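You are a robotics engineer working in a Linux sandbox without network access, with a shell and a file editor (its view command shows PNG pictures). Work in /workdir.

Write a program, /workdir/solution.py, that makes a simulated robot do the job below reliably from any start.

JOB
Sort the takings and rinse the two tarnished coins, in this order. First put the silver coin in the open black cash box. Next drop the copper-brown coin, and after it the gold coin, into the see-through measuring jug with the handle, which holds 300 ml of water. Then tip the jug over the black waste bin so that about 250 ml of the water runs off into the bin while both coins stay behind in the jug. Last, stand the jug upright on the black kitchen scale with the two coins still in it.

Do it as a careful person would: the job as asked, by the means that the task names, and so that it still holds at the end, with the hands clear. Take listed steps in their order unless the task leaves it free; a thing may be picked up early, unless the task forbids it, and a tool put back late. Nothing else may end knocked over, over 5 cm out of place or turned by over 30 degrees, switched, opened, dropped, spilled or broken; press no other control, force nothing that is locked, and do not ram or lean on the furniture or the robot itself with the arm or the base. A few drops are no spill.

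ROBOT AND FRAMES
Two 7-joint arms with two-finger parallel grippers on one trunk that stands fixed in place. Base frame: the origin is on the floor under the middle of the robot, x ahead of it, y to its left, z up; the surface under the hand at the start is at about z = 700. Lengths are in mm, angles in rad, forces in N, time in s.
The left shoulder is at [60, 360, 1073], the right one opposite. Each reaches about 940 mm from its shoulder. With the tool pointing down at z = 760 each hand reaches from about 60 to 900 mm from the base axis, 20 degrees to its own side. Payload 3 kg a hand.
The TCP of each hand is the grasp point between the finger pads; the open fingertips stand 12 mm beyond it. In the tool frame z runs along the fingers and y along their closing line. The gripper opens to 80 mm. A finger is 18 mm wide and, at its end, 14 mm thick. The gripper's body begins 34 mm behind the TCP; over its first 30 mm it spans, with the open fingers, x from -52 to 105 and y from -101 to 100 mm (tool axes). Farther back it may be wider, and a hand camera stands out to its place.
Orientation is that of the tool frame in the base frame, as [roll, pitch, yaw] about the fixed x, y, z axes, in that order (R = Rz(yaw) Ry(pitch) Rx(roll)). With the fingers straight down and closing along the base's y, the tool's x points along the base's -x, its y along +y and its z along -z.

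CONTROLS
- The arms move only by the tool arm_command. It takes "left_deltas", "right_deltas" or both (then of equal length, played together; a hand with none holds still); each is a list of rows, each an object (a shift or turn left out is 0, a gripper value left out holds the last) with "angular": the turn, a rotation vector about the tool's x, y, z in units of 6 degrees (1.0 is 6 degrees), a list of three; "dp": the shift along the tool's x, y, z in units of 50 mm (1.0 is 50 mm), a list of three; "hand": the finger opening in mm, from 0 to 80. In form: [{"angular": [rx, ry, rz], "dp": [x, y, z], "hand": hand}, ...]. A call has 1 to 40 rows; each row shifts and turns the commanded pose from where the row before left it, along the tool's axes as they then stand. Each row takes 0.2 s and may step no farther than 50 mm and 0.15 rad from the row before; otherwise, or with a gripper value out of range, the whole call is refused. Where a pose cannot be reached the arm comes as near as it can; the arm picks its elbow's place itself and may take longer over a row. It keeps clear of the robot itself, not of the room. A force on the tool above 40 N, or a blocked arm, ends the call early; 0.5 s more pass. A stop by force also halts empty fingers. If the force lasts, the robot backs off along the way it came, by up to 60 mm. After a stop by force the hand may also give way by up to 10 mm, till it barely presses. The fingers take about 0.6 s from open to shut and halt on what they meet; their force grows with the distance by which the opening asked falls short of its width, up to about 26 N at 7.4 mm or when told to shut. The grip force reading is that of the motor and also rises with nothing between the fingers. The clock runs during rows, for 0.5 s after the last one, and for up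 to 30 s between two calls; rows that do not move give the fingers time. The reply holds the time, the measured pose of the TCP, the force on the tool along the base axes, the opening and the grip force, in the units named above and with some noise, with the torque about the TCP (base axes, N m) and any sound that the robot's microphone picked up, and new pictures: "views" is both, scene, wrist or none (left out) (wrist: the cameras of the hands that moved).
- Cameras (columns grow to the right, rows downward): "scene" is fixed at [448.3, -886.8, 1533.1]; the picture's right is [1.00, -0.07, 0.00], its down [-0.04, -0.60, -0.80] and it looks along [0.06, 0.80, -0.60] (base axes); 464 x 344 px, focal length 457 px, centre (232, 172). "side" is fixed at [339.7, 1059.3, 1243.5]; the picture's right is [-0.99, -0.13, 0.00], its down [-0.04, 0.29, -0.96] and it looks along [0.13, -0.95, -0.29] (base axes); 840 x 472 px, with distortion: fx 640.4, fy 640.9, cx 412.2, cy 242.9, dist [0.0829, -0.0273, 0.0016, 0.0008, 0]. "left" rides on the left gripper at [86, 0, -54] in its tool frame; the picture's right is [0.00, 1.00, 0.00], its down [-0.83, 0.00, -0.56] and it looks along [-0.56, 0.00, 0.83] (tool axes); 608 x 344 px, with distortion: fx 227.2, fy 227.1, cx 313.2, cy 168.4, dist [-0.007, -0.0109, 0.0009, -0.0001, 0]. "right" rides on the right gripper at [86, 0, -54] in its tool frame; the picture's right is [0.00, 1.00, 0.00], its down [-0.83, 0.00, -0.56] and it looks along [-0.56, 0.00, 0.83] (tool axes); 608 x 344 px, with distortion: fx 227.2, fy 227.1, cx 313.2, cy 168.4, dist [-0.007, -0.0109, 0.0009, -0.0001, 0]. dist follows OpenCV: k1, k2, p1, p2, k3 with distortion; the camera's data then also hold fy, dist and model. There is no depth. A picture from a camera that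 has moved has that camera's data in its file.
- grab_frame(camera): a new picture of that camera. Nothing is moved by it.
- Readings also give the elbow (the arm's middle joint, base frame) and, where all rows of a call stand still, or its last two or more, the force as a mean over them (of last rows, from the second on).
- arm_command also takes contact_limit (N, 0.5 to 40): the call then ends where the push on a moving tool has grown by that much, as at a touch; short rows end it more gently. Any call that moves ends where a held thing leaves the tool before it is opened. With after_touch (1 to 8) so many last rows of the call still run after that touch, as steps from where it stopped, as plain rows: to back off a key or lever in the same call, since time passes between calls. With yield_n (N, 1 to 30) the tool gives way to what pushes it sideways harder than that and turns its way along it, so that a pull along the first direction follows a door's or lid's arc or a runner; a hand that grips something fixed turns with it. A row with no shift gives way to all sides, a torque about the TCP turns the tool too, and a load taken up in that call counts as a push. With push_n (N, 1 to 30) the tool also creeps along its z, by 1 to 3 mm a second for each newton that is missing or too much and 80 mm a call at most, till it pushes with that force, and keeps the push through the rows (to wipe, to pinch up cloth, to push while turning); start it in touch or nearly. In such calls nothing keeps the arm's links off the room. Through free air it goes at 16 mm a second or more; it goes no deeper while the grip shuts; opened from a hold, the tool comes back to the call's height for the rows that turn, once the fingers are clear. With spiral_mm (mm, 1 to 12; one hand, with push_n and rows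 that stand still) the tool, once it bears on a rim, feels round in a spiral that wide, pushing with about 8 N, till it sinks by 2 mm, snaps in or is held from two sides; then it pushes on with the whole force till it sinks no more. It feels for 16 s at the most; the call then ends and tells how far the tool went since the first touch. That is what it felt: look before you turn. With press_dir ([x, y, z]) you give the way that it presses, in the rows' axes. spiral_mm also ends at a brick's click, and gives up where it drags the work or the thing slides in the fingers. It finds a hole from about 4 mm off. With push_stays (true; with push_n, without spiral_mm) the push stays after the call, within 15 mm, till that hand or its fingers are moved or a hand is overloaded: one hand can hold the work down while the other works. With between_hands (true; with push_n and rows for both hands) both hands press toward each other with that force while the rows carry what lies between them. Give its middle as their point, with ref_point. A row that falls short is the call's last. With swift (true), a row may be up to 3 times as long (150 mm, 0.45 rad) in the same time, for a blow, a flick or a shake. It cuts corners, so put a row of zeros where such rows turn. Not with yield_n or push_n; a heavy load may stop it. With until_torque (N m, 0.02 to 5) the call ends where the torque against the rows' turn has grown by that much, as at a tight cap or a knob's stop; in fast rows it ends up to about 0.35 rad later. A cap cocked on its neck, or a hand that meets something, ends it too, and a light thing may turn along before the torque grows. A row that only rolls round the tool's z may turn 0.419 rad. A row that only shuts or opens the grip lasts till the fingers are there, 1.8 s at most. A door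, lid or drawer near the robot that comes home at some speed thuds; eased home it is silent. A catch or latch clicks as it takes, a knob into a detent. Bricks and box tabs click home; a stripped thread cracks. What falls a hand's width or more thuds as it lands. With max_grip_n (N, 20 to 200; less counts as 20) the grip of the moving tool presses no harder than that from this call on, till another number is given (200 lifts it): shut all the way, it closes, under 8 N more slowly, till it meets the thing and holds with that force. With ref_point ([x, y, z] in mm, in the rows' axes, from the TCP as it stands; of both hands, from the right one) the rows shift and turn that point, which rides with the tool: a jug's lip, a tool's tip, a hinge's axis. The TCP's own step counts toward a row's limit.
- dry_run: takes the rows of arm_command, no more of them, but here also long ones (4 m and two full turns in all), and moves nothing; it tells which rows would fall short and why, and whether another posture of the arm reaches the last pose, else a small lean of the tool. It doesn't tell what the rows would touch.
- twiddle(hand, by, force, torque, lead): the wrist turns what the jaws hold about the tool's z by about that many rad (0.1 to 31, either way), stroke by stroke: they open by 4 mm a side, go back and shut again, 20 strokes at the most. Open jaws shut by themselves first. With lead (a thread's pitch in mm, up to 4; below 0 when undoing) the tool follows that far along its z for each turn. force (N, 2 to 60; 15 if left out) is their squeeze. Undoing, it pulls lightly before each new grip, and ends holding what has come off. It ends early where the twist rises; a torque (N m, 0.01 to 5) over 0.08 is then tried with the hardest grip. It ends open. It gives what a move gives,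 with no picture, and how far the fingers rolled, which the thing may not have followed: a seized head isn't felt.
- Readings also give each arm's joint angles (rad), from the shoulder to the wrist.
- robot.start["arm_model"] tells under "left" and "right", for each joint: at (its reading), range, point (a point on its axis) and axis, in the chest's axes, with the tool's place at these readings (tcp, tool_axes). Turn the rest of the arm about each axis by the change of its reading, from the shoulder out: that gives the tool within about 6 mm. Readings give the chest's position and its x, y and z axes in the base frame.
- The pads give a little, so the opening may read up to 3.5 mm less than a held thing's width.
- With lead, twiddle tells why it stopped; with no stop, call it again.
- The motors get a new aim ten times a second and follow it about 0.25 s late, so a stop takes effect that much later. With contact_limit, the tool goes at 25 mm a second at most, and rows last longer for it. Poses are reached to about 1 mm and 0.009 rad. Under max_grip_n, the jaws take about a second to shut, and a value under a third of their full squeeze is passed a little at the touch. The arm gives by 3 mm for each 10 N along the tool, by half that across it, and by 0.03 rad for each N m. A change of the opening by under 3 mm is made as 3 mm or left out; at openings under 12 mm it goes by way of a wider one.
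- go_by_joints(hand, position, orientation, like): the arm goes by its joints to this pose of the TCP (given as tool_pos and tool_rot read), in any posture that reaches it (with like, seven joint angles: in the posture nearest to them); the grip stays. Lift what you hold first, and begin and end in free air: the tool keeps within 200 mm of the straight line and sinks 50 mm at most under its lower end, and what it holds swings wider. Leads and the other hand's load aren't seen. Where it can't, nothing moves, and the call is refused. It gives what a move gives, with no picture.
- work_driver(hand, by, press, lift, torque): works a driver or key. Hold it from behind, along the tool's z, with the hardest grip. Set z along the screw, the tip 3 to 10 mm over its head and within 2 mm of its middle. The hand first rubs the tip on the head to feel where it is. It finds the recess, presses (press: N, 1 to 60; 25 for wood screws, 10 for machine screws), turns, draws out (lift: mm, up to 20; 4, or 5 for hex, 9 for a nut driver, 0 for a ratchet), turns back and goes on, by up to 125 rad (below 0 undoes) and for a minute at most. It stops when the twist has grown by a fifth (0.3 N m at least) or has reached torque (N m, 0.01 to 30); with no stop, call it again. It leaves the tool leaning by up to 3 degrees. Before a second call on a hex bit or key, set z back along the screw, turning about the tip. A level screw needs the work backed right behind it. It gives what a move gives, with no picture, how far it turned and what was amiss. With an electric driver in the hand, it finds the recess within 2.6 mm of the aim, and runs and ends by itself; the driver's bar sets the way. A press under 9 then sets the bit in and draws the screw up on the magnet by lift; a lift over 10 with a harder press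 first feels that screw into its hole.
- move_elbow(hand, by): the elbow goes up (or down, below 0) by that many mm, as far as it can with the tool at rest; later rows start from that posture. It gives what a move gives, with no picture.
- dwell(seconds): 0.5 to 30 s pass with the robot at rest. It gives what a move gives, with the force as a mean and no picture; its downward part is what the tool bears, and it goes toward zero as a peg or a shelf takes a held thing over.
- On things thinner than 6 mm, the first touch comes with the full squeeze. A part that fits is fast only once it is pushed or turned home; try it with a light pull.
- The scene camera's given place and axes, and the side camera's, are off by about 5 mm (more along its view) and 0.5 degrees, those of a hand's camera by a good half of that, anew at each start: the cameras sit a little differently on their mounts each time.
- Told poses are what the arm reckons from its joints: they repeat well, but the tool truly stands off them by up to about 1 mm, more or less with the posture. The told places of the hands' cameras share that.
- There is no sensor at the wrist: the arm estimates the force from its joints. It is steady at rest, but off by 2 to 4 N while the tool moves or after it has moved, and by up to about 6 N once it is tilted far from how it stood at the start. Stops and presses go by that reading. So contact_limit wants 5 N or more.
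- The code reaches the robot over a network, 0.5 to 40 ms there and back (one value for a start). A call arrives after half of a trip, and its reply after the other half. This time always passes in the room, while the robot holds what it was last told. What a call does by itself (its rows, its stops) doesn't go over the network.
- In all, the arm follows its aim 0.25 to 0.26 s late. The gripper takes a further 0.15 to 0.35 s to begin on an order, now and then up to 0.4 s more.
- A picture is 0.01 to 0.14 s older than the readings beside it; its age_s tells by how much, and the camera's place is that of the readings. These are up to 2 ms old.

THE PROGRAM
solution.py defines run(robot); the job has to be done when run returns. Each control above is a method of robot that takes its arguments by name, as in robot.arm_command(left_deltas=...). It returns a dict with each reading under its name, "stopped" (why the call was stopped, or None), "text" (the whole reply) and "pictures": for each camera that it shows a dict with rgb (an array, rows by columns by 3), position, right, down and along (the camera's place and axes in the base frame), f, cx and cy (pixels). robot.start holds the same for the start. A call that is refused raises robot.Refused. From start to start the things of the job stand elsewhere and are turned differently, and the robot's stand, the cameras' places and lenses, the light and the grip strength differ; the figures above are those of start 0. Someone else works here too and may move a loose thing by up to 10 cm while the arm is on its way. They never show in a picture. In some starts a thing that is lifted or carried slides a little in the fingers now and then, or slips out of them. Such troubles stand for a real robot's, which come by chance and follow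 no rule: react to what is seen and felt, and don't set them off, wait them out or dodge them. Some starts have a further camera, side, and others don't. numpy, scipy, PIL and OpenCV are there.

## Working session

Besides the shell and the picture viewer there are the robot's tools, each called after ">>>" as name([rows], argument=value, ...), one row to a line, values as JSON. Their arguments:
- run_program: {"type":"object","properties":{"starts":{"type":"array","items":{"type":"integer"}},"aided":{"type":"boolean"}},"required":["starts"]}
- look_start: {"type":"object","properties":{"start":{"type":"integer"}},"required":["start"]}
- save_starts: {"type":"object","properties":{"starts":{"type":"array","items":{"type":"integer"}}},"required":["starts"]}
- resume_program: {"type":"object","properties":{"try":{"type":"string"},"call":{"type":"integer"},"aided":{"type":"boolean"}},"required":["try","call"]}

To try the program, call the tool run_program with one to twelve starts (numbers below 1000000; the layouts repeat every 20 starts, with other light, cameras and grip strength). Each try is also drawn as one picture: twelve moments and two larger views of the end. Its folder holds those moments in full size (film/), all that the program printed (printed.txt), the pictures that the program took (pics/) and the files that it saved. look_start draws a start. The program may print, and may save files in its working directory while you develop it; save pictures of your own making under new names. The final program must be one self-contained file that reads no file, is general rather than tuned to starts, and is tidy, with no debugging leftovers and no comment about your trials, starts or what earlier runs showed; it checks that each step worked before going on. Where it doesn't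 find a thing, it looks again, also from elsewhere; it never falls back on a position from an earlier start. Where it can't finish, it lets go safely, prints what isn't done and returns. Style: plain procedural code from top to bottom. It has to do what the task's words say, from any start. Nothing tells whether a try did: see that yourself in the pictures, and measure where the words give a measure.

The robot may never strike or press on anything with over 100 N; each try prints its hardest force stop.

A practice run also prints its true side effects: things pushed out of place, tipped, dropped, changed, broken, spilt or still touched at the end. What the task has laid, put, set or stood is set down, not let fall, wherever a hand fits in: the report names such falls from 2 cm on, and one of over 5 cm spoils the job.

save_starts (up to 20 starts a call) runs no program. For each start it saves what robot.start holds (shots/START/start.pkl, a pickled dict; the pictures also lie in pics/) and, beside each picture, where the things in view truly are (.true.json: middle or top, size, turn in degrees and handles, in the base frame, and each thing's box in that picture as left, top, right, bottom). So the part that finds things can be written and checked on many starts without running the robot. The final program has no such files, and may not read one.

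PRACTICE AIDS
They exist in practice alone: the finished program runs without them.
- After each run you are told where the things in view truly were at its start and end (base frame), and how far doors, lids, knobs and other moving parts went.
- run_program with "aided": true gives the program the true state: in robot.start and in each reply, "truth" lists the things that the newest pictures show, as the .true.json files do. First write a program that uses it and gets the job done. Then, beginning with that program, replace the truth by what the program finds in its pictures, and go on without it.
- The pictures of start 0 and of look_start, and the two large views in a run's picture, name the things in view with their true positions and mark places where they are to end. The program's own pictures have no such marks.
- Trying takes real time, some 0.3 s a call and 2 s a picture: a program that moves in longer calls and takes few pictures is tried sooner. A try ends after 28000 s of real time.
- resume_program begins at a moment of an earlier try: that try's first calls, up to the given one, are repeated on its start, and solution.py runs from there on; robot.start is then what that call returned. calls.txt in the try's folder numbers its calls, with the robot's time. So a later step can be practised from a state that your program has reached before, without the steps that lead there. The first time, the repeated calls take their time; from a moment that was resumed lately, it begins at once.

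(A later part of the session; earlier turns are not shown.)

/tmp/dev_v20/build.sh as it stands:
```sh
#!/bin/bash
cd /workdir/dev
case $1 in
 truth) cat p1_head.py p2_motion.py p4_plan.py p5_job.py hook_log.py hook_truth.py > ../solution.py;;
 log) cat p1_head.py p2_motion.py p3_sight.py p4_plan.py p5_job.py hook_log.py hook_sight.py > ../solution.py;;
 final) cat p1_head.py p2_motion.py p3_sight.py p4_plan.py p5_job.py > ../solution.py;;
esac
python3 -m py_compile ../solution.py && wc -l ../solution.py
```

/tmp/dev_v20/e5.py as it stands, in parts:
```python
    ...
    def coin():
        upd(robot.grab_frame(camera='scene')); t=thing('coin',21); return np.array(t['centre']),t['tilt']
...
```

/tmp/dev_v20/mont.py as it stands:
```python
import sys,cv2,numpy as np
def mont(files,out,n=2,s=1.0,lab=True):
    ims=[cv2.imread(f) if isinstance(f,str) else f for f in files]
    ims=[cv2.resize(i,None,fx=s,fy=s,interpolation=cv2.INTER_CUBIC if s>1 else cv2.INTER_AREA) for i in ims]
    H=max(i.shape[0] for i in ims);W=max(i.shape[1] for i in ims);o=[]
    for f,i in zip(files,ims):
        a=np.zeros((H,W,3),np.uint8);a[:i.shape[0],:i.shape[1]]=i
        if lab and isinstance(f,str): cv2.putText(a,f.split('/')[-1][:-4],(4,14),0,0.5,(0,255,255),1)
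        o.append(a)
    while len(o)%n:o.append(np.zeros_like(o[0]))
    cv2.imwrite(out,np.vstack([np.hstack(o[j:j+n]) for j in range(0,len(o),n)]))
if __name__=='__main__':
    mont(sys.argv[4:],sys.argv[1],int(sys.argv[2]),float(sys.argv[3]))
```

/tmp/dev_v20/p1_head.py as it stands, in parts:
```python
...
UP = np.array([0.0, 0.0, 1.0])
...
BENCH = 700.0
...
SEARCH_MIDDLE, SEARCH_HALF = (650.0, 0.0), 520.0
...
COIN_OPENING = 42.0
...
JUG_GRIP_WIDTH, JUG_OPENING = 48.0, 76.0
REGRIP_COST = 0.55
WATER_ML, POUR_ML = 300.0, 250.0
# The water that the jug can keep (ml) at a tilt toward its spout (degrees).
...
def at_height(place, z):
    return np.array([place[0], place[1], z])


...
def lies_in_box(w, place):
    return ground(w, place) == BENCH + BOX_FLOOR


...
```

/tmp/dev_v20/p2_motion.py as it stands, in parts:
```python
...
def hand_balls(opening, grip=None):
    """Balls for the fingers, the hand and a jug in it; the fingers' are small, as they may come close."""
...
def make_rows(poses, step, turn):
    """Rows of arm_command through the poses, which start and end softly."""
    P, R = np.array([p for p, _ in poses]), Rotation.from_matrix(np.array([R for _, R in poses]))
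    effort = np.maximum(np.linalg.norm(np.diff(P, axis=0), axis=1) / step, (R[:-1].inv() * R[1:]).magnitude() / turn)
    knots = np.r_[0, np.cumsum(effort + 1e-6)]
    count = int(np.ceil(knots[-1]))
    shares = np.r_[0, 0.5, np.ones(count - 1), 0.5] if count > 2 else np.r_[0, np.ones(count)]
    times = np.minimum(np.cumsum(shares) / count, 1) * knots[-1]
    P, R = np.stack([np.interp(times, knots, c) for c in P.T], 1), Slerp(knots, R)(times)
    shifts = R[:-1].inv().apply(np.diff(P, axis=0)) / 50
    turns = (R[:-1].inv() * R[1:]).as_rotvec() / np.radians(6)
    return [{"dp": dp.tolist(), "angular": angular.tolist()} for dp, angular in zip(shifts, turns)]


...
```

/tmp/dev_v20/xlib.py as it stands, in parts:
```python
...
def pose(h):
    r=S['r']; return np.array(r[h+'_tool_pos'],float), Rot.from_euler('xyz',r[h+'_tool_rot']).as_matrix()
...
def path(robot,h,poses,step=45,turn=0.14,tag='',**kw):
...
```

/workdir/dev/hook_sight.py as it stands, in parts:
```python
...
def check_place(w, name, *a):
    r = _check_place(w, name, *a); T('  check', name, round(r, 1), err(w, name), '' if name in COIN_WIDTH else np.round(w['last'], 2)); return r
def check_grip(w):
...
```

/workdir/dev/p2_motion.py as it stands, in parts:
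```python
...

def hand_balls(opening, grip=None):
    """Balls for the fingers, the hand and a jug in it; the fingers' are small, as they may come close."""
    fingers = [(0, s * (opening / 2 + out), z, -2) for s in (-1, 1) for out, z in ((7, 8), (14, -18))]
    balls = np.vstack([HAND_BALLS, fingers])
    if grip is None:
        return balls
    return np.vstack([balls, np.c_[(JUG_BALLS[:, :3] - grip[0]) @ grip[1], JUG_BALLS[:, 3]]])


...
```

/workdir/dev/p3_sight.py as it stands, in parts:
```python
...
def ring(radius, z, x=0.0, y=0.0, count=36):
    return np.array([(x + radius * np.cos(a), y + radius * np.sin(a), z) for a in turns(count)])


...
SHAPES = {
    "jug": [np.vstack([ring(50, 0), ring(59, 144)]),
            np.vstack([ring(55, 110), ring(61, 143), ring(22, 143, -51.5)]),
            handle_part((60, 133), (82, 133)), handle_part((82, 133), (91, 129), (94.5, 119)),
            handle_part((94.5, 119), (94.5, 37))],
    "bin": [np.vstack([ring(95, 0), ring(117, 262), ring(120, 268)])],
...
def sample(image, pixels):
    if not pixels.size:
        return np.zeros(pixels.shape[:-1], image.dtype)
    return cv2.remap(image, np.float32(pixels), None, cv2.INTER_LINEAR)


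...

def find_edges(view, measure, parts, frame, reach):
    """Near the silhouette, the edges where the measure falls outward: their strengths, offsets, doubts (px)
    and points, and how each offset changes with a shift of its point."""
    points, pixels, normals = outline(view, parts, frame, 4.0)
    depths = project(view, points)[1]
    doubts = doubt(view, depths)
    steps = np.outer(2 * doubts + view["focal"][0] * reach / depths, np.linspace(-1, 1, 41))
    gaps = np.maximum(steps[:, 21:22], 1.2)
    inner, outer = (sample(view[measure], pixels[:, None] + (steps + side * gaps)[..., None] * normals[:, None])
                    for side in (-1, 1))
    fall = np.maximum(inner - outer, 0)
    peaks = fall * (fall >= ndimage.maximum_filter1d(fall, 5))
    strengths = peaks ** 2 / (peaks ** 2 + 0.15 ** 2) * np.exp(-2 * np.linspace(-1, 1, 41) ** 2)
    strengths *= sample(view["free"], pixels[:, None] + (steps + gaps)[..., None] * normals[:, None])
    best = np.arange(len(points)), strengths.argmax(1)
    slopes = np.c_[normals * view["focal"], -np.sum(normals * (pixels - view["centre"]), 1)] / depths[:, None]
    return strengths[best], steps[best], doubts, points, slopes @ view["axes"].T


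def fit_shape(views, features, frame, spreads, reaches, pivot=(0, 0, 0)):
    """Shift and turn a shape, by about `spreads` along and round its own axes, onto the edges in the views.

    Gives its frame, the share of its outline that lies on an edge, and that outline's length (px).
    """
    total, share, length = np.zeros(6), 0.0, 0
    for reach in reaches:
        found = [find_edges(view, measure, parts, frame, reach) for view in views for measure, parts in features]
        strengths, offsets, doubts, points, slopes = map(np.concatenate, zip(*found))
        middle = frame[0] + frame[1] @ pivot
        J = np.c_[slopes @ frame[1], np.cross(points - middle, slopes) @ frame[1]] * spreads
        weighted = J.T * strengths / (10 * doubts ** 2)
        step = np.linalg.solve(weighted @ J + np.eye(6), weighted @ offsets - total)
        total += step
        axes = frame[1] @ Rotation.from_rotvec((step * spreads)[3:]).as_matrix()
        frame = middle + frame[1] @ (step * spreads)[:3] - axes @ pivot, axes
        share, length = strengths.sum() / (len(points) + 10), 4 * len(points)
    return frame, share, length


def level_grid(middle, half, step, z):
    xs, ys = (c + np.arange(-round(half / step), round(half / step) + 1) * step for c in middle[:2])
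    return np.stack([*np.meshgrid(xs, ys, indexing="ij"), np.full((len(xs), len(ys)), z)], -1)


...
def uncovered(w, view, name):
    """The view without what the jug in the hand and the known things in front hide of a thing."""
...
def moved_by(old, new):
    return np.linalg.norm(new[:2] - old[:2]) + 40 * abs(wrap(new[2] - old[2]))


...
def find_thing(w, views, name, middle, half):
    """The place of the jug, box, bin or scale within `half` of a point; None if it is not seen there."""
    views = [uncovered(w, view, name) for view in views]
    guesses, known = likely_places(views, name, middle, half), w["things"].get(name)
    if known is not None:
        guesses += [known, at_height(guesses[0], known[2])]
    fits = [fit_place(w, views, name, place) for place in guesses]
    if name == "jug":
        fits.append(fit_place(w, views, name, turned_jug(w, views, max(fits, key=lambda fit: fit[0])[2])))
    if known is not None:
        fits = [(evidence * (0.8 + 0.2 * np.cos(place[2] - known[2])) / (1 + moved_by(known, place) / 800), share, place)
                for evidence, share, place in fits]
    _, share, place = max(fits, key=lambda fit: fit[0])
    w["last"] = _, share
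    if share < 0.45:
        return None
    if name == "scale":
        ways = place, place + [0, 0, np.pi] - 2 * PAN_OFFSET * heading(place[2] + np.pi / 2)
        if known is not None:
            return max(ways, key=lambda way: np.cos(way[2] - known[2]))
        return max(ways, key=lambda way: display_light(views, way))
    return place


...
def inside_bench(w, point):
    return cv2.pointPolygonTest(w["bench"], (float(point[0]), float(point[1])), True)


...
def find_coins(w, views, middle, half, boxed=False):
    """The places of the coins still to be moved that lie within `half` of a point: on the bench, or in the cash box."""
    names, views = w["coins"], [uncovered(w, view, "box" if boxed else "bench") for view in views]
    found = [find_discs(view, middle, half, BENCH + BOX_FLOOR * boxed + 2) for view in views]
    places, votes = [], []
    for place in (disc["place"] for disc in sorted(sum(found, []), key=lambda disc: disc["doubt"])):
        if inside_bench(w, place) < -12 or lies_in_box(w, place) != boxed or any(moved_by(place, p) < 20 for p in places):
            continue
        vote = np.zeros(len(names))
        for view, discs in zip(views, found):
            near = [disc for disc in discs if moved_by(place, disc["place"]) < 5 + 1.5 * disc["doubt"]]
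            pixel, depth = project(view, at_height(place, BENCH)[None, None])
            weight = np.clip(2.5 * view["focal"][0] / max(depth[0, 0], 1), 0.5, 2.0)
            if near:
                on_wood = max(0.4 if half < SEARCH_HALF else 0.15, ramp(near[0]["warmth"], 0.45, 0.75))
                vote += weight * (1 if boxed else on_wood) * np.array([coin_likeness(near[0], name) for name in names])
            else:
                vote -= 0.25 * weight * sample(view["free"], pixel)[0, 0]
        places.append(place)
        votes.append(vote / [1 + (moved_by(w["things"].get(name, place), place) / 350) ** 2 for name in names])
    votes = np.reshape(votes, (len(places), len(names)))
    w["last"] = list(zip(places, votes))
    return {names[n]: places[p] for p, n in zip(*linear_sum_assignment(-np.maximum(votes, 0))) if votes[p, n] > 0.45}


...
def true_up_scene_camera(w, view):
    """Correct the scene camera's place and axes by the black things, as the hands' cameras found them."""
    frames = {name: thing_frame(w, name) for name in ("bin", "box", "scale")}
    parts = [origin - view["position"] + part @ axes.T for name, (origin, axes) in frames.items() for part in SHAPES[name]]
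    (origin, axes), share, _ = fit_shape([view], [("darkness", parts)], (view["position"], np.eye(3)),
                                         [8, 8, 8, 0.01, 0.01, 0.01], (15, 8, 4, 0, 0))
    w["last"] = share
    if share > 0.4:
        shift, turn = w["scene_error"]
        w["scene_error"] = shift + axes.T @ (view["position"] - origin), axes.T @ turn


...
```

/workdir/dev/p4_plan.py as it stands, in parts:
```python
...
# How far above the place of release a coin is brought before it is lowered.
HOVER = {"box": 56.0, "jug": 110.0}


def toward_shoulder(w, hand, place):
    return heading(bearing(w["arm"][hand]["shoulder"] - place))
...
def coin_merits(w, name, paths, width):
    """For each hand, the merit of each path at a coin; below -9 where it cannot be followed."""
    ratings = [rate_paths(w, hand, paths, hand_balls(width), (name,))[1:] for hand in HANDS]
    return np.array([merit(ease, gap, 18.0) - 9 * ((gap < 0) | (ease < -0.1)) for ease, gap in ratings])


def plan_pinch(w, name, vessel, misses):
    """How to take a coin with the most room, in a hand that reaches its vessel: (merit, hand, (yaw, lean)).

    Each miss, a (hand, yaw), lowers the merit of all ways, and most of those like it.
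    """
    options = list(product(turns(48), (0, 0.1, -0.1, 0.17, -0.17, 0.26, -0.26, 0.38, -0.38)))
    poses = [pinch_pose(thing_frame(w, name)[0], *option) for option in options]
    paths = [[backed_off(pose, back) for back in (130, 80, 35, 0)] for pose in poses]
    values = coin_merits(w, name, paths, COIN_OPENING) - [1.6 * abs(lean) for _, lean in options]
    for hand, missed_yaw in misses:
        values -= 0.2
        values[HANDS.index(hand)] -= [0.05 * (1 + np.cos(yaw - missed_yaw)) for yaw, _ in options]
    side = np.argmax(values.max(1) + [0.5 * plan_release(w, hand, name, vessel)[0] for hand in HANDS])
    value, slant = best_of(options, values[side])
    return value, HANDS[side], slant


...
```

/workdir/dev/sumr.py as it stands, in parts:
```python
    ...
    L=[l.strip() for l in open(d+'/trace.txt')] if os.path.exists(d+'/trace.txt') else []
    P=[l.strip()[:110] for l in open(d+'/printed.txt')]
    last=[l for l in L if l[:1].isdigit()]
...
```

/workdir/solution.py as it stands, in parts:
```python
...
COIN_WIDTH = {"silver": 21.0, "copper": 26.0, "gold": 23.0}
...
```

View /workdir/v/a.png

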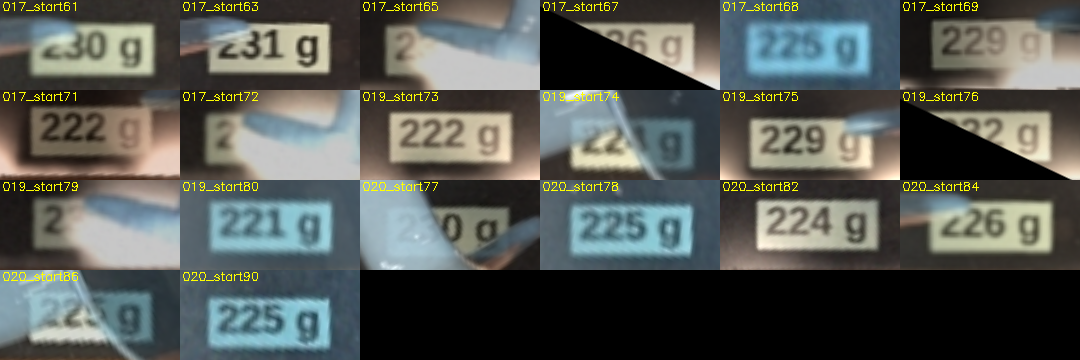

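```bash
cd /workdir/dev; python3 - <<'EOF'
def sub(f,a,b):
    s=open(f).read(); assert s.count(a)==1,(f,a,s.count(a)); open(f,'w').write(s.replace(a,b))
sub('p3_sight.py','    w["last"] = _, share\n','')
sub('p3_sight.py','    w["last"] = list(zip(places, votes))\n','')
sub('p3_sight.py','    w["last"] = share\n','')
sub('hook_sight.py',""", '' if name in COIN_WIDTH else np.round(w['last'], 2))""",")")
sub('p2_motion.py','''    turns = (R[:-1].inv() * R[1:]).as_rotvec() / np.radians(6)
    return [{"dp": dp.tolist(), "angular": angular.tolist()} for dp, angular in zip(shifts, turns)]''','''    twists = (R[:-1].inv() * R[1:]).as_rotvec() / np.radians(6)
    return [{"dp": shift.tolist(), "angular": twist.tolist()} for shift, twist in zip(shifts, twists)]''')
EOF
./build.sh final; cd ..; python3 -m pyflakes solution.py 2>&1 | head; awk 'length>120{print NR": "length": "$0}' solution.py; python3 - <<'EOF'
import ast,re
src=open('/workdir/solution.py').read(); t=ast.parse(src)
names=[n.id for n in ast.walk(t) if isinstance(n,ast.Name) and isinstance(n.ctx,ast.Load)]
top=[]
for n in t.body:
    if isinstance(n,ast.FunctionDef): top.append(n.name)
    if isinstance(n,ast.Assign): top+= [x.id for tt in n.targets for x in ast.walk(tt) if isinstance(x,ast.Name)]
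print('unused',[n for n in top if n not in names])
for f in ast.walk(t):
    if isinstance(f,ast.FunctionDef):
        st={x.id for x in ast.walk(f) if isinstance(x,ast.Name) and isinstance(x.ctx,ast.Store)}|{a.arg for a in f.args.args}
        ld={x.id for x in ast.walk(f) if isinstance(x,ast.Name) and isinstance(x.ctx,ast.Load)}
        if st-ld-{'_'}: print(f.name,'unused',st-ld-{'_'})
        if st&set(top): print(f.name,'shadows',st&set(top))
EOF
```

```text
1475 ../solution.py
python3.13: No module named pyflakes
367: 123:     paths = [[(pose[0] + share * shift + UP * up, pose[1]) for share, up in ((0.5, 0), (1, 0), (1, 40), (1, 80), (1, 120))]
391: 121:         paths.append([(p0, R0), ((p0 + line[0]) / 2, R0), *zip(line, turned), ((p1 + line[-1]) / 2, R1), (p1, R1), goal])
658: 122:         around = sample(image, (np.array([j, i]) + ring(1, 0)[:, :2] * np.array([3, 5, 7, 18, 21])[:, None, None] / step))
661: 124:         discs.append({"place": at_height(grid[i, j], 0), "width": weights @ widths / weights.sum(), "roundness": best[i, j],
706: 127:     peaks = scores == ndimage.maximum_filter(scores, (24 if name == "jug" else 7, 11, 11), mode=("wrap", "nearest", "nearest"))
707: 133:     return [at_height(grid[i, j], yaws[k]) for k, i, j in np.argwhere(peaks)[np.argsort(-scores[peaks])[:8 if name == "box" else 3]]]
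750: 121:         fits = [(evidence * (0.8 + 0.2 * np.cos(place[2] - known[2])) / (1 + moved_by(known, place) / 800), share, place)
765: 121:     grid, views = level_grid(SEARCH_MIDDLE, SEARCH_HALF + 200, 8, BENCH), [uncovered(w, view, "bench") for view in views]
790: 122:         if inside_bench(w, place) < -12 or lies_in_box(w, place) != boxed or any(moved_by(place, p) < 20 for p in places):
809: 123:     return {name: place for name, place in find_coins(w, views, w["things"]["box"], 150, True).items() if name == "silver"}
815: 123:     parts = [origin - view["position"] + part @ axes.T for name, (origin, axes) in frames.items() for part in SHAPES[name]]
1047: 123:     values = coin_merits(w, name, paths, COIN_OPENING).reshape(2, len(goals), -1) - [1.6 * abs(lean) for _, lean in slants]
1121: 124:     values = [min(gap, 90) + min(inside_bench(w, place), 90) + min(np.linalg.norm((place - w["things"][name])[:2]), 150) / 2
unused ['run']
hand_balls shadows {'opening'}
find_edges shadows {'reach'}
fit_shape shadows {'reach'}
```

```bash
cd /workdir/dev; cat > sub.py <<'EOF'
def sub(f,a,b):
    s=open(f).read(); assert s.count(a)==1,(f,a,s.count(a)); open(f,'w').write(s.replace(a,b))
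EOF
python3 - <<'EOF'
from sub import sub
f='p2_motion.py'
sub(f,'''    paths = [[(pose[0] + share * shift + UP * up, pose[1]) for share, up in ((0.5, 0), (1, 0), (1, 40), (1, 80), (1, 120))]
             for shift in shifts]
''','''    stages = (0.5, 0), (1, 0), (1, 40), (1, 80), (1, 120)
    paths = [[(pose[0] + share * shift + UP * up, pose[1]) for share, up in stages] for shift in shifts]
''')
sub(f,'''        paths.append([(p0, R0), ((p0 + line[0]) / 2, R0), *zip(line, turned), ((p1 + line[-1]) / 2, R1), (p1, R1), goal])
''','''        up, down = [(p0, R0), ((p0 + line[0]) / 2, R0)], [((p1 + line[-1]) / 2, R1), (p1, R1)]
        paths.append([*up, *zip(line, turned), *down, goal])
''')
sub(f,'def hand_balls(opening, grip=None):','def hand_balls(width, grip=None):')
sub(f,'s * (opening / 2 + out)','s * (width / 2 + out)')
f='p3_sight.py'
sub(f,'''        around = sample(image, (np.array([j, i]) + ring(1, 0)[:, :2] * np.array([3, 5, 7, 18, 21])[:, None, None] / step))
        depth = np.linalg.norm(view["position"] - grid[i, j])
        weights = np.maximum(roundness[:, i, j] - 0.8 * best[i, j], 0)
        discs.append({"place": at_height(grid[i, j], 0), "width": weights @ widths / weights.sum(), "roundness": best[i, j],
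                      "colour": np.median(around[:3], (0, 1)), "warmth": np.percentile(around[3:] @ [1, 0, -1], 65),
''','''        around = sample(image, np.array([ring(radius / step, 0, j, i)[:, :2] for radius in (3, 5, 7, 18, 21)]))
        depth = np.linalg.norm(view["position"] - grid[i, j])
        weights = np.maximum(roundness[:, i, j] - 0.8 * best[i, j], 0)
        discs.append({"place": at_height(grid[i, j], 0),
                      "width": weights @ widths / weights.sum(), "roundness": best[i, j],
                      "colour": np.median(around[:3], (0, 1)), "warmth": np.percentile(around[3:] @ [1, 0, -1], 65),
''')
sub(f,'''    peaks = scores == ndimage.maximum_filter(scores, (24 if name == "jug" else 7, 11, 11), mode=("wrap", "nearest", "nearest"))
    return [at_height(grid[i, j], yaws[k]) for k, i, j in np.argwhere(peaks)[np.argsort(-scores[peaks])[:8 if name == "box" else 3]]]
''','''    window = 24 if name == "jug" else 7, 11, 11
    peaks = scores == ndimage.maximum_filter(scores, window, mode=("wrap", "nearest", "nearest"))
    ranked = np.argwhere(peaks)[np.argsort(-scores[peaks])]
    return [at_height(grid[i, j], yaws[k]) for k, i, j in ranked[:8 if name == "box" else 3]]
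''')
sub(f,'''        fits = [(evidence * (0.8 + 0.2 * np.cos(place[2] - known[2])) / (1 + moved_by(known, place) / 800), share, place)
                for evidence, share, place in fits]
''','''        fits = [(evidence * (0.8 + 0.2 * np.cos(place[2] - known[2])) / (1 + moved_by(known, place) / 800),
                 share, place) for evidence, share, place in fits]
''')
sub(f,'''    grid, views = level_grid(SEARCH_MIDDLE, SEARCH_HALF + 200, 8, BENCH), [uncovered(w, view, "bench") for view in views]
''','''    grid = level_grid(SEARCH_MIDDLE, SEARCH_HALF + 200, 8, BENCH)
    views = [uncovered(w, view, "bench") for view in views]
''')
sub(f,'''        if inside_bench(w, place) < -12 or lies_in_box(w, place) != boxed or any(moved_by(place, p) < 20 for p in places):
            continue
''','''        counted = any(moved_by(place, other) < 20 for other in places)
        if counted or inside_bench(w, place) < -12 or lies_in_box(w, place) != boxed:
            continue
''')
sub(f,'''    return {name: place for name, place in find_coins(w, views, w["things"]["box"], 150, True).items() if name == "silver"}
''','''    coins = find_coins(w, views, w["things"]["box"], 150, boxed=True)
    return {name: place for name, place in coins.items() if name == "silver"}
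''')
sub(f,'''    parts = [origin - view["position"] + part @ axes.T for name, (origin, axes) in frames.items() for part in SHAPES[name]]
''','''    parts = [origin - view["position"] + part @ axes.T
             for name, (origin, axes) in frames.items() for part in SHAPES[name]]
''')
sub(f,'def find_edges(view, measure, parts, frame, reach):','def find_edges(view, measure, parts, frame, leeway):')
sub(f,'view["focal"][0] * reach / depths','view["focal"][0] * leeway / depths')
sub(f,'def fit_shape(views, features, frame, spreads, reaches, pivot=(0, 0, 0)):','def fit_shape(views, features, frame, spreads, leeways, pivot=(0, 0, 0)):')
sub(f,'''    for reach in reaches:
        found = [find_edges(view, measure, parts, frame, reach) for''','''    for leeway in leeways:
        found = [find_edges(view, measure, parts, frame, leeway) for''')
f='p4_plan.py'
sub(f,'''    values = coin_merits(w, name, paths, COIN_OPENING).reshape(2, len(goals), -1) - [1.6 * abs(lean) for _, lean in slants]
''','''    values = coin_merits(w, name, paths, COIN_OPENING).reshape(2, len(goals), -1)
    values -= [LEAN_COST * abs(lean) for _, lean in slants]
''')
sub(f,'- [1.6 * abs(lean) for _, lean in options]','- [LEAN_COST * abs(lean) for _, lean in options]')
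sub(f,'''HOVER = {"box": 56.0, "jug": 110.0}
''','''HOVER = {"box": 56.0, "jug": 110.0}
# The merit lost by standing the jug down for another grip, and by each rad of lean at a coin.
REGRIP_COST, LEAN_COST = 0.55, 1.6
''')
sub('p1_head.py','REGRIP_COST = 0.55\n','')
sub(f,'''    values = [min(gap, 90) + min(inside_bench(w, place), 90) + min(np.linalg.norm((place - w["things"][name])[:2]), 150) / 2
              - moved_by(w["things"]["jug"], place) / 5 for place, gap in zip(places, room)]
''','''    from_coin = np.linalg.norm((places - w["things"][name])[:, :2], axis=1)
    values = np.minimum(room, 90) + np.minimum(from_coin, 150) / 2
    values += [min(inside_bench(w, place), 90) - moved_by(w["things"]["jug"], place) / 5 for place in places]
''')
EOF
./build.sh final; awk 'length>120{print NR": "length": "$0}' ../solution.py; tail -c 300 ../solution.py | cat -A | tail -3
cat > fin.py <<'EOF'
"""fin.py NNN: montage of the last hand picture (jug from above) and the display for each try."""
import sys,glob,json,re,cv2,numpy as np
sys.path.insert(0,'/workdir/dev')
from mont import mont
ims=[]
for d in sorted(sum([glob.glob(f'/workdir/runs/{a}_*') for a in sys.argv[1:]],[]),key=lambda d:int(d.split('start')[1])):
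    f=sorted([p for p in glob.glob(d+'/pics/*.png') if re.search('left|right',p.split('/')[-1])],key=lambda p:int(p.split('/')[-1].split('_')[0]))[-1]
    im=cv2.imread(f)[:,124:504].copy(); im=np.uint8((im/255)**0.85*255)
    cv2.putText(im,d.split('/')[-1],(4,14),0,0.5,(0,255,255),1); ims.append(im)
    P=[l.strip() for l in open(d+'/printed.txt')]
    print(d.split('/')[-1],sum(l.startswith('Done') for l in P),[l for l in P if not l.startswith('Done')],open(d+'/calls.txt').read().split('\n')[-2])
mont(ims,'/workdir/v/fin.png',4)
EOF
```

```text
1486 ../solution.py
            park(w, hand)$
    except (Failed, robot.Refused) as reason:$
        print(f"The hands are not clear: {reason}.")$
```

>>> run_program(starts=[100,101,102,103,104,105,106,107,108,109])

```text
start 100: the program ran to its end; ended at 206 s after 135 calls; force stops 0; side effects: none; picture: runs/022_start100/film.png
truly, at the start (base frame, mm): coin middle [390.0, -129.0, 701.0], turned -98.0 degrees; cash box middle [773.0, -312.0, 726.0], turned -177.0 degrees; coin middle [405.0, -250.0, 701.0], turned -90.0 degrees; measuring jug middle [520.0, -50.0, 772.0], turned 130.0 degrees; coin middle [405.0, 150.0, 701.0], turned -90.0 degrees; waste bin middle [510.0, 350.0, 835.0], turned -90.0 degrees; kitchen scale pan top [778.0, 80.0, 718.0], turned -90.0 degrees; cash box lid middle [779.0, -442.0, 834.0], turned to 105.0 degrees (shut 0.0, open 105.0)
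truly, at the end (base frame, mm): coin middle [775.0, -305.0, 705.0], turned 137.0 degrees; cash box middle [773.0, -312.0, 727.0], turned -177.0 degrees; coin middle [767.0, 53.0, 723.0], turned -110.0 degrees; measuring jug middle [790.0, 95.0, 790.0], turned 70.0 degrees; coin middle [773.0, 48.0, 725.0], turned 26.0 degrees; waste bin middle [510.0, 350.0, 835.0], turned -90.0 degrees; kitchen scale pan top [778.0, 80.0, 718.0], turned -90.0 degrees
truly, parts that move: cash box lid turns from 0 (shut) to 105 (open) degrees: 105 at the start, 105 to 105 on the way, 105 at the end; kitchen scale tare button slides from 0 (shut) to 2 (open) mm: -0 at the start, -0 to -0 on the way, -0 at the end; cash box key turns from 0 (shut) to 90 (open) degrees: 0 at the start, 0 to 0 on the way, 0 at the end; cupboard door turns from 0 (shut) to 110 (open) degrees: 0 at the start, 0 to 0 on the way, 0 at the end; glass cleaner trigger turns from 0 (shut) to 20 (open) degrees: -0 at the start, -0 to -0 on the way, -0 at the end; mailer lid turns from 0 (shut) to 125 (open) degrees: -0 at the start, -0 to -0 on the way, -0 at the end; equals key slides from 0 (shut) to 2 (open) mm: -0 at the start, -0 to -0 on the way, -0 at the end; plus key slides from 0 (shut) to 2 (open) mm: -0 at the start, -0 to -0 on the way, -0 at the end
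Done: the silver coin into the cash box
Done: the copper coin into the jug
Done: the gold coin into the jug
Done: pouring the water off
Done: the jug onto the scale

start 101: the program ran to its end; ended at 191 s after 136 calls; force stops 0; side effects: none; picture: runs/022_start101/film.png
truly, at the start (base frame, mm): coin middle [401.0, 26.0, 701.0], turned -22.0 degrees; cash box middle [540.0, -311.0, 726.0], turned -35.0 degrees; coin middle [322.0, -39.0, 701.0], turned -135.0 degrees; measuring jug middle [522.0, -9.0, 772.0], turned 48.0 degrees; coin middle [605.0, 244.0, 701.0], turned -135.0 degrees; waste bin middle [820.0, 311.0, 835.0], turned -135.0 degrees; kitchen scale pan top [819.0, -69.0, 718.0], turned -135.0 degrees; cash box lid middle [616.0, -205.0, 834.0], turned to 105.0 degrees (shut 0.0, open 105.0)
truly, at the end (base frame, mm): coin middle [539.0, -317.0, 705.0], turned 63.0 degrees; cash box middle [540.0, -311.0, 727.0], turned -35.0 degrees; coin middle [840.0, -96.0, 723.0], turned -100.0 degrees; measuring jug middle [805.0, -63.0, 790.0], turned 151.0 degrees; coin middle [846.0, -92.0, 725.0], turned 36.0 degrees; waste bin middle [820.0, 311.0, 835.0], turned -135.0 degrees; kitchen scale pan top [819.0, -69.0, 718.0], turned -135.0 degrees
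truly, parts that move: cash box lid turns from 0 (shut) to 105 (open) degrees: 105 at the start, 105 to 105 on the way, 105 at the end; glass cleaner trigger turns from 0 (shut) to 20 (open) degrees: -0 at the start, -0 to -0 on the way, -0 at the end; kitchen scale tare button slides from 0 (shut) to 2 (open) mm: -0 at the start, -0 to -0 on the way, -0 at the end; cash box key turns from 0 (shut) to 90 (open) degrees: 0 at the start, 0 to 0 on the way, 0 at the end; cupboard door turns from 0 (shut) to 110 (open) degrees: 0 at the start, 0 to 0 on the way, 0 at the end; mailer lid turns from 0 (shut) to 125 (open) degrees: -0 at the start, -0 to -0 on the way, -0 at the end; equals key slides from 0 (shut) to 2 (open) mm: -0 at the start, -0 to -0 on the way, -0 at the end; plus key slides from 0 (shut) to 2 (open) mm: -0 at the start, -0 to -0 on the way, -0 at the end
Done: the silver coin into the cash box
Done: the copper coin into the jug
Done: the gold coin into the jug
Done: pouring the water off
Done: the jug onto the scale

start 102: the program ran to its end; ended at 212 s after 143 calls; force stops 0; side effects: none; picture: runs/022_start102/film.png
truly, at the start (base frame, mm): coin middle [449.0, 88.0, 701.0], turned -135.0 degrees; cash box middle [595.0, -269.0, 726.0], turned 144.0 degrees; coin middle [420.0, 54.0, 701.0], turned 37.0 degrees; measuring jug middle [561.0, 37.0, 772.0], turned -35.0 degrees; coin middle [656.0, 313.0, 701.0], turned -118.0 degrees; waste bin middle [891.0, 382.0, 835.0], turned -135.0 degrees; kitchen scale pan top [890.0, 1.0, 718.0], turned -135.0 degrees; cash box lid middle [518.0, -373.0, 834.0], turned to 105.0 degrees (shut 0.0, open 105.0)
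truly, at the end (base frame, mm): coin middle [606.0, -250.0, 705.0], turned 143.0 degrees; cash box middle [595.0, -269.0, 727.0], turned 144.0 degrees; coin middle [914.0, 13.0, 723.0], turned -133.0 degrees; measuring jug middle [865.0, 16.0, 790.0], turned 160.0 degrees; coin middle [907.0, -11.0, 723.0], turned 142.0 degrees; waste bin middle [891.0, 382.0, 835.0], turned -135.0 degrees; kitchen scale pan top [890.0, 1.0, 718.0], turned -135.0 degrees
truly, parts that move: cash box lid turns from 0 (shut) to 105 (open) degrees: 105 at the start, 105 to 105 on the way, 105 at the end; cash box key turns from 0 (shut) to 90 (open) degrees: 0 at the start, 0 to 0 on the way, 0 at the end; kitchen scale tare button slides from 0 (shut) to 2 (open) mm: -0 at the start, -0 to -0 on the way, -0 at the end; cupboard door turns from 0 (shut) to 110 (open) degrees: 0 at the start, 0 to 0 on the way, 0 at the end; mailer lid turns from 0 (shut) to 125 (open) degrees: -0 at the start, -0 to -0 on the way, -0 at the end; equals key slides from 0 (shut) to 2 (open) mm: -0 at the start, -0 to -0 on the way, -0 at the end; three key slides from 0 (shut) to 2 (open) mm: -0 at the start, -0 to -0 on the way, -0 at the end; point key slides from 0 (shut) to 2 (open) mm: -0 at the start, -0 to -0 on the way, -0 at the end
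Done: the silver coin into the cash box
Done: the copper coin into the jug
Done: the gold coin into the jug
Done: pouring the water off
Done: the jug onto the scale

start 103: the program ran to its end; ended at 187 s after 130 calls; force stops 0; side effects: none; picture: runs/022_start103/film.png
truly, at the start (base frame, mm): coin middle [461.0, 153.0, 701.0], turned -164.0 degrees; cash box middle [570.0, -250.0, 726.0], turned -46.0 degrees; coin middle [392.0, 81.0, 701.0], turned 65.0 degrees; measuring jug middle [594.0, 115.0, 772.0], turned 46.0 degrees; coin middle [640.0, 350.0, 701.0], turned -135.0 degrees; waste bin middle [856.0, 417.0, 835.0], turned -135.0 degrees; kitchen scale pan top [854.0, 37.0, 718.0], turned -135.0 degrees; cash box lid middle [663.0, -160.0, 834.0], turned to 105.0 degrees (shut 0.0, open 105.0)
truly, at the end (base frame, mm): coin middle [561.0, -263.0, 705.0], turned -127.0 degrees; cash box middle [570.0, -250.0, 727.0], turned -46.0 degrees; coin middle [858.0, 4.0, 723.0], turned 135.0 degrees; measuring jug middle [845.0, 49.0, 790.0], turned 113.0 degrees; coin middle [862.0, 3.0, 725.0], turned 2.0 degrees; waste bin middle [856.0, 417.0, 835.0], turned -135.0 degrees; kitchen scale pan top [854.0, 37.0, 718.0], turned -135.0 degrees
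truly, parts that move: cash box lid turns from 0 (shut) to 105 (open) degrees: 105 at the start, 105 to 105 on the way, 105 at the end; glass cleaner trigger turns from 0 (shut) to 20 (open) degrees: -0 at the start, -0 to -0 on the way, -0 at the end; kitchen scale tare button slides from 0 (shut) to 2 (open) mm: -0 at the start, -0 to -0 on the way, -0 at the end; cupboard door turns from 0 (shut) to 110 (open) degrees: 0 at the start, 0 to 0 on the way, 0 at the end; cash box key turns from 0 (shut) to 90 (open) degrees: 0 at the start, 0 to 0 on the way, 0 at the end; mailer lid turns from 0 (shut) to 125 (open) degrees: -0 at the start, -0 to -0 on the way, -0 at the end; equals key slides from 0 (shut) to 2 (open) mm: -0 at the start, -0 to -0 on the way, -0 at the end; top drawer slides from 0 (shut) to 380 (open) mm: 0 at the start, 0 to 0 on the way, 0 at the end
Done: the silver coin into the cash box
Done: the copper coin into the jug
Done: the gold coin into the jug
Done: pouring the water off
Done: the jug onto the scale

start 104: the program ran to its end; ended at 235 s after 163 calls; force stops 0; side effects: coin was dropped, not set down; picture: runs/022_start104/film.png
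truly, at the start (base frame, mm): coin middle [447.0, 167.0, 701.0], turned -174.0 degrees; cash box middle [603.0, -239.0, 726.0], turned -23.0 degrees; coin middle [334.0, 40.0, 701.0], turned 114.0 degrees; measuring jug middle [560.0, 107.0, 772.0], turned 134.0 degrees; coin middle [640.0, 350.0, 701.0], turned -135.0 degrees; waste bin middle [856.0, 417.0, 835.0], turned -135.0 degrees; kitchen scale pan top [854.0, 37.0, 718.0], turned -135.0 degrees; cash box lid middle [653.0, -119.0, 834.0], turned to 105.0 degrees (shut 0.0, open 105.0)
truly, at the end (base frame, mm): coin middle [622.0, -280.0, 705.0], turned 108.0 degrees; cash box middle [603.0, -239.0, 727.0], turned -23.0 degrees; coin middle [880.0, 16.0, 723.0], turned -116.0 degrees; measuring jug middle [848.0, 52.0, 790.0], turned 137.0 degrees; coin middle [886.0, 20.0, 725.0], turned 106.0 degrees; waste bin middle [856.0, 417.0, 835.0], turned -135.0 degrees; kitchen scale pan top [854.0, 37.0, 718.0], turned -135.0 degrees
truly, parts that move: cash box lid turns from 0 (shut) to 105 (open) degrees: 105 at the start, 105 to 105 on the way, 105 at the end; glass cleaner trigger turns from 0 (shut) to 20 (open) degrees: -0 at the start, -0 to -0 on the way, -0 at the end; kitchen scale tare button slides from 0 (shut) to 2 (open) mm: -0 at the start, -0 to -0 on the way, -0 at the end; cupboard door turns from 0 (shut) to 110 (open) degrees: 0 at the start, 0 to 0 on the way, 0 at the end; cash box key turns from 0 (shut) to 90 (open) degrees: 0 at the start, 0 to 0 on the way, 0 at the end; mailer lid turns from 0 (shut) to 125 (open) degrees: -0 at the start, -0 to -0 on the way, -0 at the end; equals key slides from 0 (shut) to 2 (open) mm: -0 at the start, -0 to -0 on the way, -0 at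 the end; plus key slides from 0 (shut) to 2 (open) mm: -0 at the start, -0 to -0 on the way, -0 at the end
Done: the silver coin into the cash box
Done: the copper coin into the jug
Done: the gold coin into the jug
Done: pouring the water off
Done: the jug onto the scale

start 105: the program ran to its end; ended at 220 s after 150 calls; force stops 0; side effects: none; picture: runs/022_start105/film.png
truly, at the start (base frame, mm): coin middle [394.0, 26.0, 701.0], turned 121.0 degrees; cash box middle [520.0, -336.0, 726.0], turned 149.0 degrees; coin middle [338.0, -25.0, 701.0], turned -80.0 degrees; measuring jug middle [538.0, 17.0, 772.0], turned -51.0 degrees; coin middle [605.0, 244.0, 701.0], turned -135.0 degrees; waste bin middle [820.0, 311.0, 835.0], turned -135.0 degrees; kitchen scale pan top [819.0, -69.0, 718.0], turned -135.0 degrees
truly, at the end (base frame, mm): coin middle [527.0, -322.0, 705.0], turned 29.0 degrees; cash box middle [520.0, -336.0, 727.0], turned 149.0 degrees; coin middle [859.0, -71.0, 723.0], turned 11.0 degrees; measuring jug middle [812.0, -61.0, 790.0], turned 150.0 degrees; coin middle [849.0, -93.0, 723.0], turned -102.0 degrees; waste bin middle [820.0, 311.0, 835.0], turned -135.0 degrees; kitchen scale pan top [819.0, -69.0, 718.0], turned -135.0 degrees
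truly, parts that move: glass cleaner trigger turns from 0 (shut) to 20 (open) degrees: -0 at the start, -0 to -0 on the way, -0 at the end; kitchen scale tare button slides from 0 (shut) to 2 (open) mm: -0 at the start, -0 to -0 on the way, -0 at the end; cash box key turns from 0 (shut) to 90 (open) degrees: 0 at the start, 0 to 0 on the way, 0 at the end; cupboard door turns from 0 (shut) to 110 (open) degrees: 0 at the start, 0 to 0 on the way, 0 at the end; cash box lid turns from 0 (shut) to 105 (open) degrees: 105 at the start, 105 to 105 on the way, 105 at the end; mailer lid turns from 0 (shut) to 125 (open) degrees: -0 at the start, -0 to -0 on the way, -0 at the end; equals key slides from 0 (shut) to 2 (open) mm: -0 at the start, -0 to -0 on the way, -0 at the end; plus key slides from 0 (shut) to 2 (open) mm: -0 at the start, -0 to -0 on the way, -0 at the end
Done: the silver coin into the cash box
Done: the copper coin into the jug
Done: the gold coin into the jug
Done: pouring the water off
Done: the jug onto the scale

start 106: the program ran to its end; ended at 228 s after 157 calls; force stops 0; side effects: none; picture: runs/022_start106/film.png
truly, at the start (base frame, mm): coin middle [447.0, -190.0, 701.0], turned 32.0 degrees; cash box middle [803.0, -319.0, 726.0], turned 9.0 degrees; coin middle [455.0, -300.0, 701.0], turned -90.0 degrees; measuring jug middle [553.0, -127.0, 772.0], turned -65.0 degrees; coin middle [455.0, 100.0, 701.0], turned -90.0 degrees; waste bin middle [560.0, 300.0, 835.0], turned -90.0 degrees; kitchen scale pan top [828.0, 30.0, 718.0], turned -90.0 degrees
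truly, at the end (base frame, mm): coin middle [807.0, -349.0, 705.0], turned -177.0 degrees; cash box middle [803.0, -319.0, 727.0], turned 9.0 degrees; coin middle [858.0, 6.0, 723.0], turned 174.0 degrees; measuring jug middle [829.0, 44.0, 790.0], turned 117.0 degrees; coin middle [835.0, -4.0, 723.0], turned -104.0 degrees; waste bin middle [560.0, 300.0, 835.0], turned -90.0 degrees; kitchen scale pan top [828.0, 30.0, 718.0], turned -90.0 degrees
truly, parts that move: cash box lid turns from 0 (shut) to 105 (open) degrees: 105 at the start, 105 to 105 on the way, 105 at the end; kitchen scale tare button slides from 0 (shut) to 2 (open) mm: -0 at the start, -0 to -0 on the way, -0 at the end; cupboard door turns from 0 (shut) to 110 (open) degrees: 0 at the start, 0 to 0 on the way, 0 at the end; cash box key turns from 0 (shut) to 90 (open) degrees: 0 at the start, 0 to 0 on the way, 0 at the end; glass cleaner trigger turns from 0 (shut) to 20 (open) degrees: -0 at the start, -0 to -0 on the way, -0 at the end; mailer lid turns from 0 (shut) to 125 (open) degrees: -0 at the start, -0 to -0 on the way, -0 at the end; equals key slides from 0 (shut) to 2 (open) mm: -0 at the start, -0 to -0 on the way, -0 at the end; minus key slides from 0 (shut) to 2 (open) mm: -0 at the start, -0 to -0 on the way, -0 at the end
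Done: the silver coin into the cash box
Done: the copper coin into the jug
Done: the gold coin into the jug
Done: pouring the water off
Done: the jug onto the scale

start 107: the program ran to its end; ended at 218 s after 150 calls; force stops 0; side effects: none; picture: runs/022_start107/film.png
truly, at the start (base frame, mm): coin middle [378.0, 18.0, 701.0], turned -135.0 degrees; cash box middle [566.0, -332.0, 726.0], turned 135.0 degrees; coin middle [324.0, -52.0, 701.0], turned -156.0 degrees; measuring jug middle [528.0, -8.0, 772.0], turned -9.0 degrees; coin middle [605.0, 244.0, 701.0], turned -135.0 degrees; waste bin middle [820.0, 311.0, 835.0], turned -135.0 degrees; kitchen scale pan top [819.0, -69.0, 718.0], turned -135.0 degrees
truly, at the end (base frame, mm): coin middle [576.0, -327.0, 705.0], turned 89.0 degrees; cash box middle [566.0, -332.0, 727.0], turned 135.0 degrees; coin middle [840.0, -97.0, 723.0], turned 156.0 degrees; measuring jug middle [807.0, -62.0, 790.0], turned 134.0 degrees; coin middle [839.0, -100.0, 725.0], turned -14.0 degrees; waste bin middle [820.0, 311.0, 835.0], turned -135.0 degrees
truly, parts that move: cash box lid turns from 0 (shut) to 105 (open) degrees: 105 at the start, 105 to 105 on the way, 105 at the end; glass cleaner trigger turns from 0 (shut) to 20 (open) degrees: -0 at the start, -0 to -0 on the way, -0 at the end; kitchen scale tare button slides from 0 (shut) to 2 (open) mm: -0 at the start, -0 to -0 on the way, -0 at the end; cash box key turns from 0 (shut) to 90 (open) degrees: 0 at the start, 0 to 0 on the way, 0 at the end; cupboard door turns from 0 (shut) to 110 (open) degrees: 0 at the start, 0 to 0 on the way, 0 at the end; mailer lid turns from 0 (shut) to 125 (open) degrees: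 -0 at the start, -0 to -0 on the way, -0 at the end; equals key slides from 0 (shut) to 2 (open) mm: -0 at the start, -0 to -0 on the way, -0 at the end; plus key slides from 0 (shut) to 2 (open) mm: -0 at the start, -0 to -0 on the way, -0 at the end
Done: the silver coin into the cash box
Done: the copper coin into the jug
Done: the gold coin into the jug
Done: pouring the water off
Done: the jug onto the scale

start 108: the program ran to its end; ended at 205 s after 139 calls; force stops 0; side effects: none; picture: runs/022_start108/film.png
truly, at the start (base frame, mm): coin middle [394.0, -138.0, 701.0], turned 13.0 degrees; cash box middle [661.0, -253.0, 726.0], turned 180.0 degrees; coin middle [405.0, -250.0, 701.0], turned -90.0 degrees; measuring jug middle [530.0, -49.0, 772.0], turned 65.0 degrees; coin middle [405.0, 150.0, 701.0], turned -90.0 degrees; waste bin middle [510.0, 350.0, 835.0], turned -90.0 degrees; kitchen scale pan top [778.0, 80.0, 718.0], turned -90.0 degrees; cash box lid middle [660.0, -383.0, 834.0], turned to 105.0 degrees (shut 0.0, open 105.0)
truly, at the end (base frame, mm): coin middle [590.0, -219.0, 705.0], turned -108.0 degrees; cash box middle [661.0, -253.0, 727.0], turned 180.0 degrees; coin middle [767.0, 52.0, 723.0], turned -46.0 degrees; measuring jug middle [786.0, 98.0, 790.0], turned 68.0 degrees; coin middle [767.0, 51.0, 725.0], turned 68.0 degrees; waste bin middle [510.0, 350.0, 835.0], turned -90.0 degrees; kitchen scale pan top [778.0, 80.0, 718.0], turned -90.0 degrees
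truly, parts that move: cash box lid turns from 0 (shut) to 105 (open) degrees: 105 at the start, 105 to 105 on the way, 105 at the end; cash box key turns from 0 (shut) to 90 (open) degrees: 0 at the start, 0 to 0 on the way, 0 at the end; kitchen scale tare button slides from 0 (shut) to 2 (open) mm: -0 at the start, -0 to -0 on the way, -0 at the end; cupboard door turns from 0 (shut) to 110 (open) degrees: 0 at the start, 0 to 0 on the way, 0 at the end; mailer lid turns from 0 (shut) to 125 (open) degrees: -0 at the start, -0 to -0 on the way, -0 at the end; equals key slides from 0 (shut) to 2 (open) mm: -0 at the start, -0 to -0 on the way, -0 at the end; plus key slides from 0 (shut) to 2 (open) mm: -0 at the start, -0 to -0 on the way, -0 at the end; minus key slides from 0 (shut) to 2 (open) mm: -0 at the start, -0 to -0 on the way, -0 at the end
Done: the silver coin into the cash box
Done: the copper coin into the jug
Done: the gold coin into the jug
Done: pouring the water off
Done: the jug onto the scale

start 109: the program ran to its end; ended at 229 s after 169 calls; force stops 0; side effects: none; picture: runs/022_start109/film.png
truly, at the start (base frame, mm): coin middle [378.0, 18.0, 701.0], turned -135.0 degrees; cash box middle [566.0, -318.0, 726.0], turned -53.0 degrees; coin middle [305.0, -76.0, 701.0], turned -163.0 degrees; measuring jug middle [494.0, -24.0, 772.0], turned 15.0 degrees; coin middle [594.0, 239.0, 701.0], turned 152.0 degrees; waste bin middle [820.0, 311.0, 835.0], turned -135.0 degrees; kitchen scale pan top [819.0, -69.0, 718.0], turned -135.0 degrees; cash box lid middle [670.0, -240.0, 834.0], turned to 105.0 degrees (shut 0.0, open 105.0)
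truly, at the end (base frame, mm): coin middle [547.0, -334.0, 705.0], turned -79.0 degrees; cash box middle [566.0, -318.0, 727.0], turned -53.0 degrees; coin middle [845.0, -86.0, 723.0], turned -66.0 degrees; measuring jug middle [805.0, -62.0, 790.0], turned 138.0 degrees; coin middle [829.0, -104.0, 723.0], turned 157.0 degrees; waste bin middle [820.0, 311.0, 835.0], turned -135.0 degrees; kitchen scale pan top [819.0, -69.0, 718.0], turned -135.0 degrees
truly, parts that move: cash box lid turns from 0 (shut) to 105 (open) degrees: 105 at the start, 105 to 105 on the way, 105 at the end; glass cleaner trigger turns from 0 (shut) to 20 (open) degrees: -0 at the start, -0 to -0 on the way, -0 at the end; kitchen scale tare button slides from 0 (shut) to 2 (open) mm: -0 at the start, -0 to -0 on the way, -0 at the end; cash box key turns from 0 (shut) to 90 (open) degrees: 0 at the start, 0 to 0 on the way, 0 at the end; cupboard door turns from 0 (shut) to 110 (open) degrees: 0 at the start, 0 to 0 on the way, 0 at the end; mailer lid turns from 0 (shut) to 125 (open) degrees: -0 at the start, -0 to -0 on the way, -0 at the end; equals key slides from 0 (shut) to 2 (open) mm: -0 at the start, -0 to -0 on the way, -0 at the end; plus key slides from 0 (shut) to 2 (open) mm: -0 at the start, -0 to -0 on the way, -0 at the end
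Done: the silver coin into the cash box
Done: the copper coin into the jug
Done: the gold coin into the jug
Done: pouring the water off
Done: the jug onto the scale
```

```bash
cd /workdir/dev; python3 fin.py 022; sed -n 20,75p ../runs/022_start104/calls.txt | tr '\n' ';'; ls ../runs/022_start104/pics/*.png | xargs -n1 basename | tr '\n' ' '
```

```text
022_start100 5 [] 135 206.4 s arm_command
022_start101 5 [] 136 190.7 s arm_command
022_start102 5 [] 143 211.6 s arm_command
022_start103 5 [] 130 186.8 s arm_command
022_start104 5 [] 163 235.0 s arm_command
022_start105 5 [] 150 220.4 s arm_command
022_start106 5 [] 157 227.6 s arm_command
022_start107 5 [] 150 217.7 s arm_command
022_start108 5 [] 139 204.8 s arm_command
022_start109 5 [] 169 229.4 s arm_command
20 30.4 s grab_frame;21 32.5 s arm_command;22 32.5 s grab_frame;23 34.2 s arm_command;24 34.9 s arm_command;25 37.1 s arm_command;26 38.2 s arm_command;27 39.5 s arm_command;28 40.8 s arm_command;29 45.3 s arm_command;30 45.3 s grab_frame;31 45.3 s grab_frame;32 45.4 s grab_frame;33 47.9 s arm_command;34 49.2 s arm_command;35 51.9 s arm_command;36 51.9 s grab_frame;37 54.9 s arm_command;38 54.9 s grab_frame;39 54.9 s grab_frame;40 55.0 s grab_frame;41 56.2 s arm_command;42 56.2 s grab_frame;43 58.1 s arm_command;44 58.1 s grab_frame;45 59.9 s arm_command;46 61.9 s arm_command;47 63.5 s arm_command;48 64.8 s arm_command;49 66.1 s arm_command;50 67.2 s arm_command;51 67.2 s grab_frame;52 67.2 s grab_frame;53 67.2 s grab_frame;54 69.8 s arm_command;55 71.9 s arm_command;56 73.0 s arm_command;57 74.0 s dwell;58 75.9 s arm_command;59 76.0 s grab_frame;60 77.8 s arm_command;61 82.3 s arm_command;62 82.4 s grab_frame;63 82.4 s grab_frame;64 82.4 s grab_frame;65 83.8 s arm_command;66 83.8 s grab_frame;67 85.8 s arm_command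;68 85.8 s grab_frame;69 87.7 s arm_command;70 88.4 s arm_command;71 89.1 s arm_command;72 91.0 s arm_command;73 92.2 s arm_command;74 93.5 s arm_command;75 94.8 s arm_command;000_left.png 000_right.png 000_scene.png 000_side.png 001_scene.png 002_left.png 003_right.png 006_left.png 009_left.png 013_right.png 015_right.png 020_scene.png 021_left.png 022_right.png 024_right.png 026_right.png 036_scene.png 037_left.png 038_right.png 043_right.png 045_scene.png 046_left.png 047_right.png 049_right.png 051_right.png 060_scene.png 061_left.png 062_right.png 069_right.png 073_scene.png 074_left.png 075_right.png 077_right.png 079_right.png 091_scene.png 092_left.png 093_right.png 100_right.png 105_scene.png 106_left.png 107_right.png 109_left.png 111_left.png 115_scene.png 116_left.png 117_right.png 119_left.png 121_left.png 130_scene.png 131_left.png 132_right.png 139_left.png 144_left.png 146_left.png 154_left.png 157_left.png 158_scene.png 159_right.png 162_scene.png 163_right.png 164_left.png 166_left.png 168_left.png 171_left.png 178_left.png 179_scene.png 180_left.png 181_right.png 188_left.png 
```

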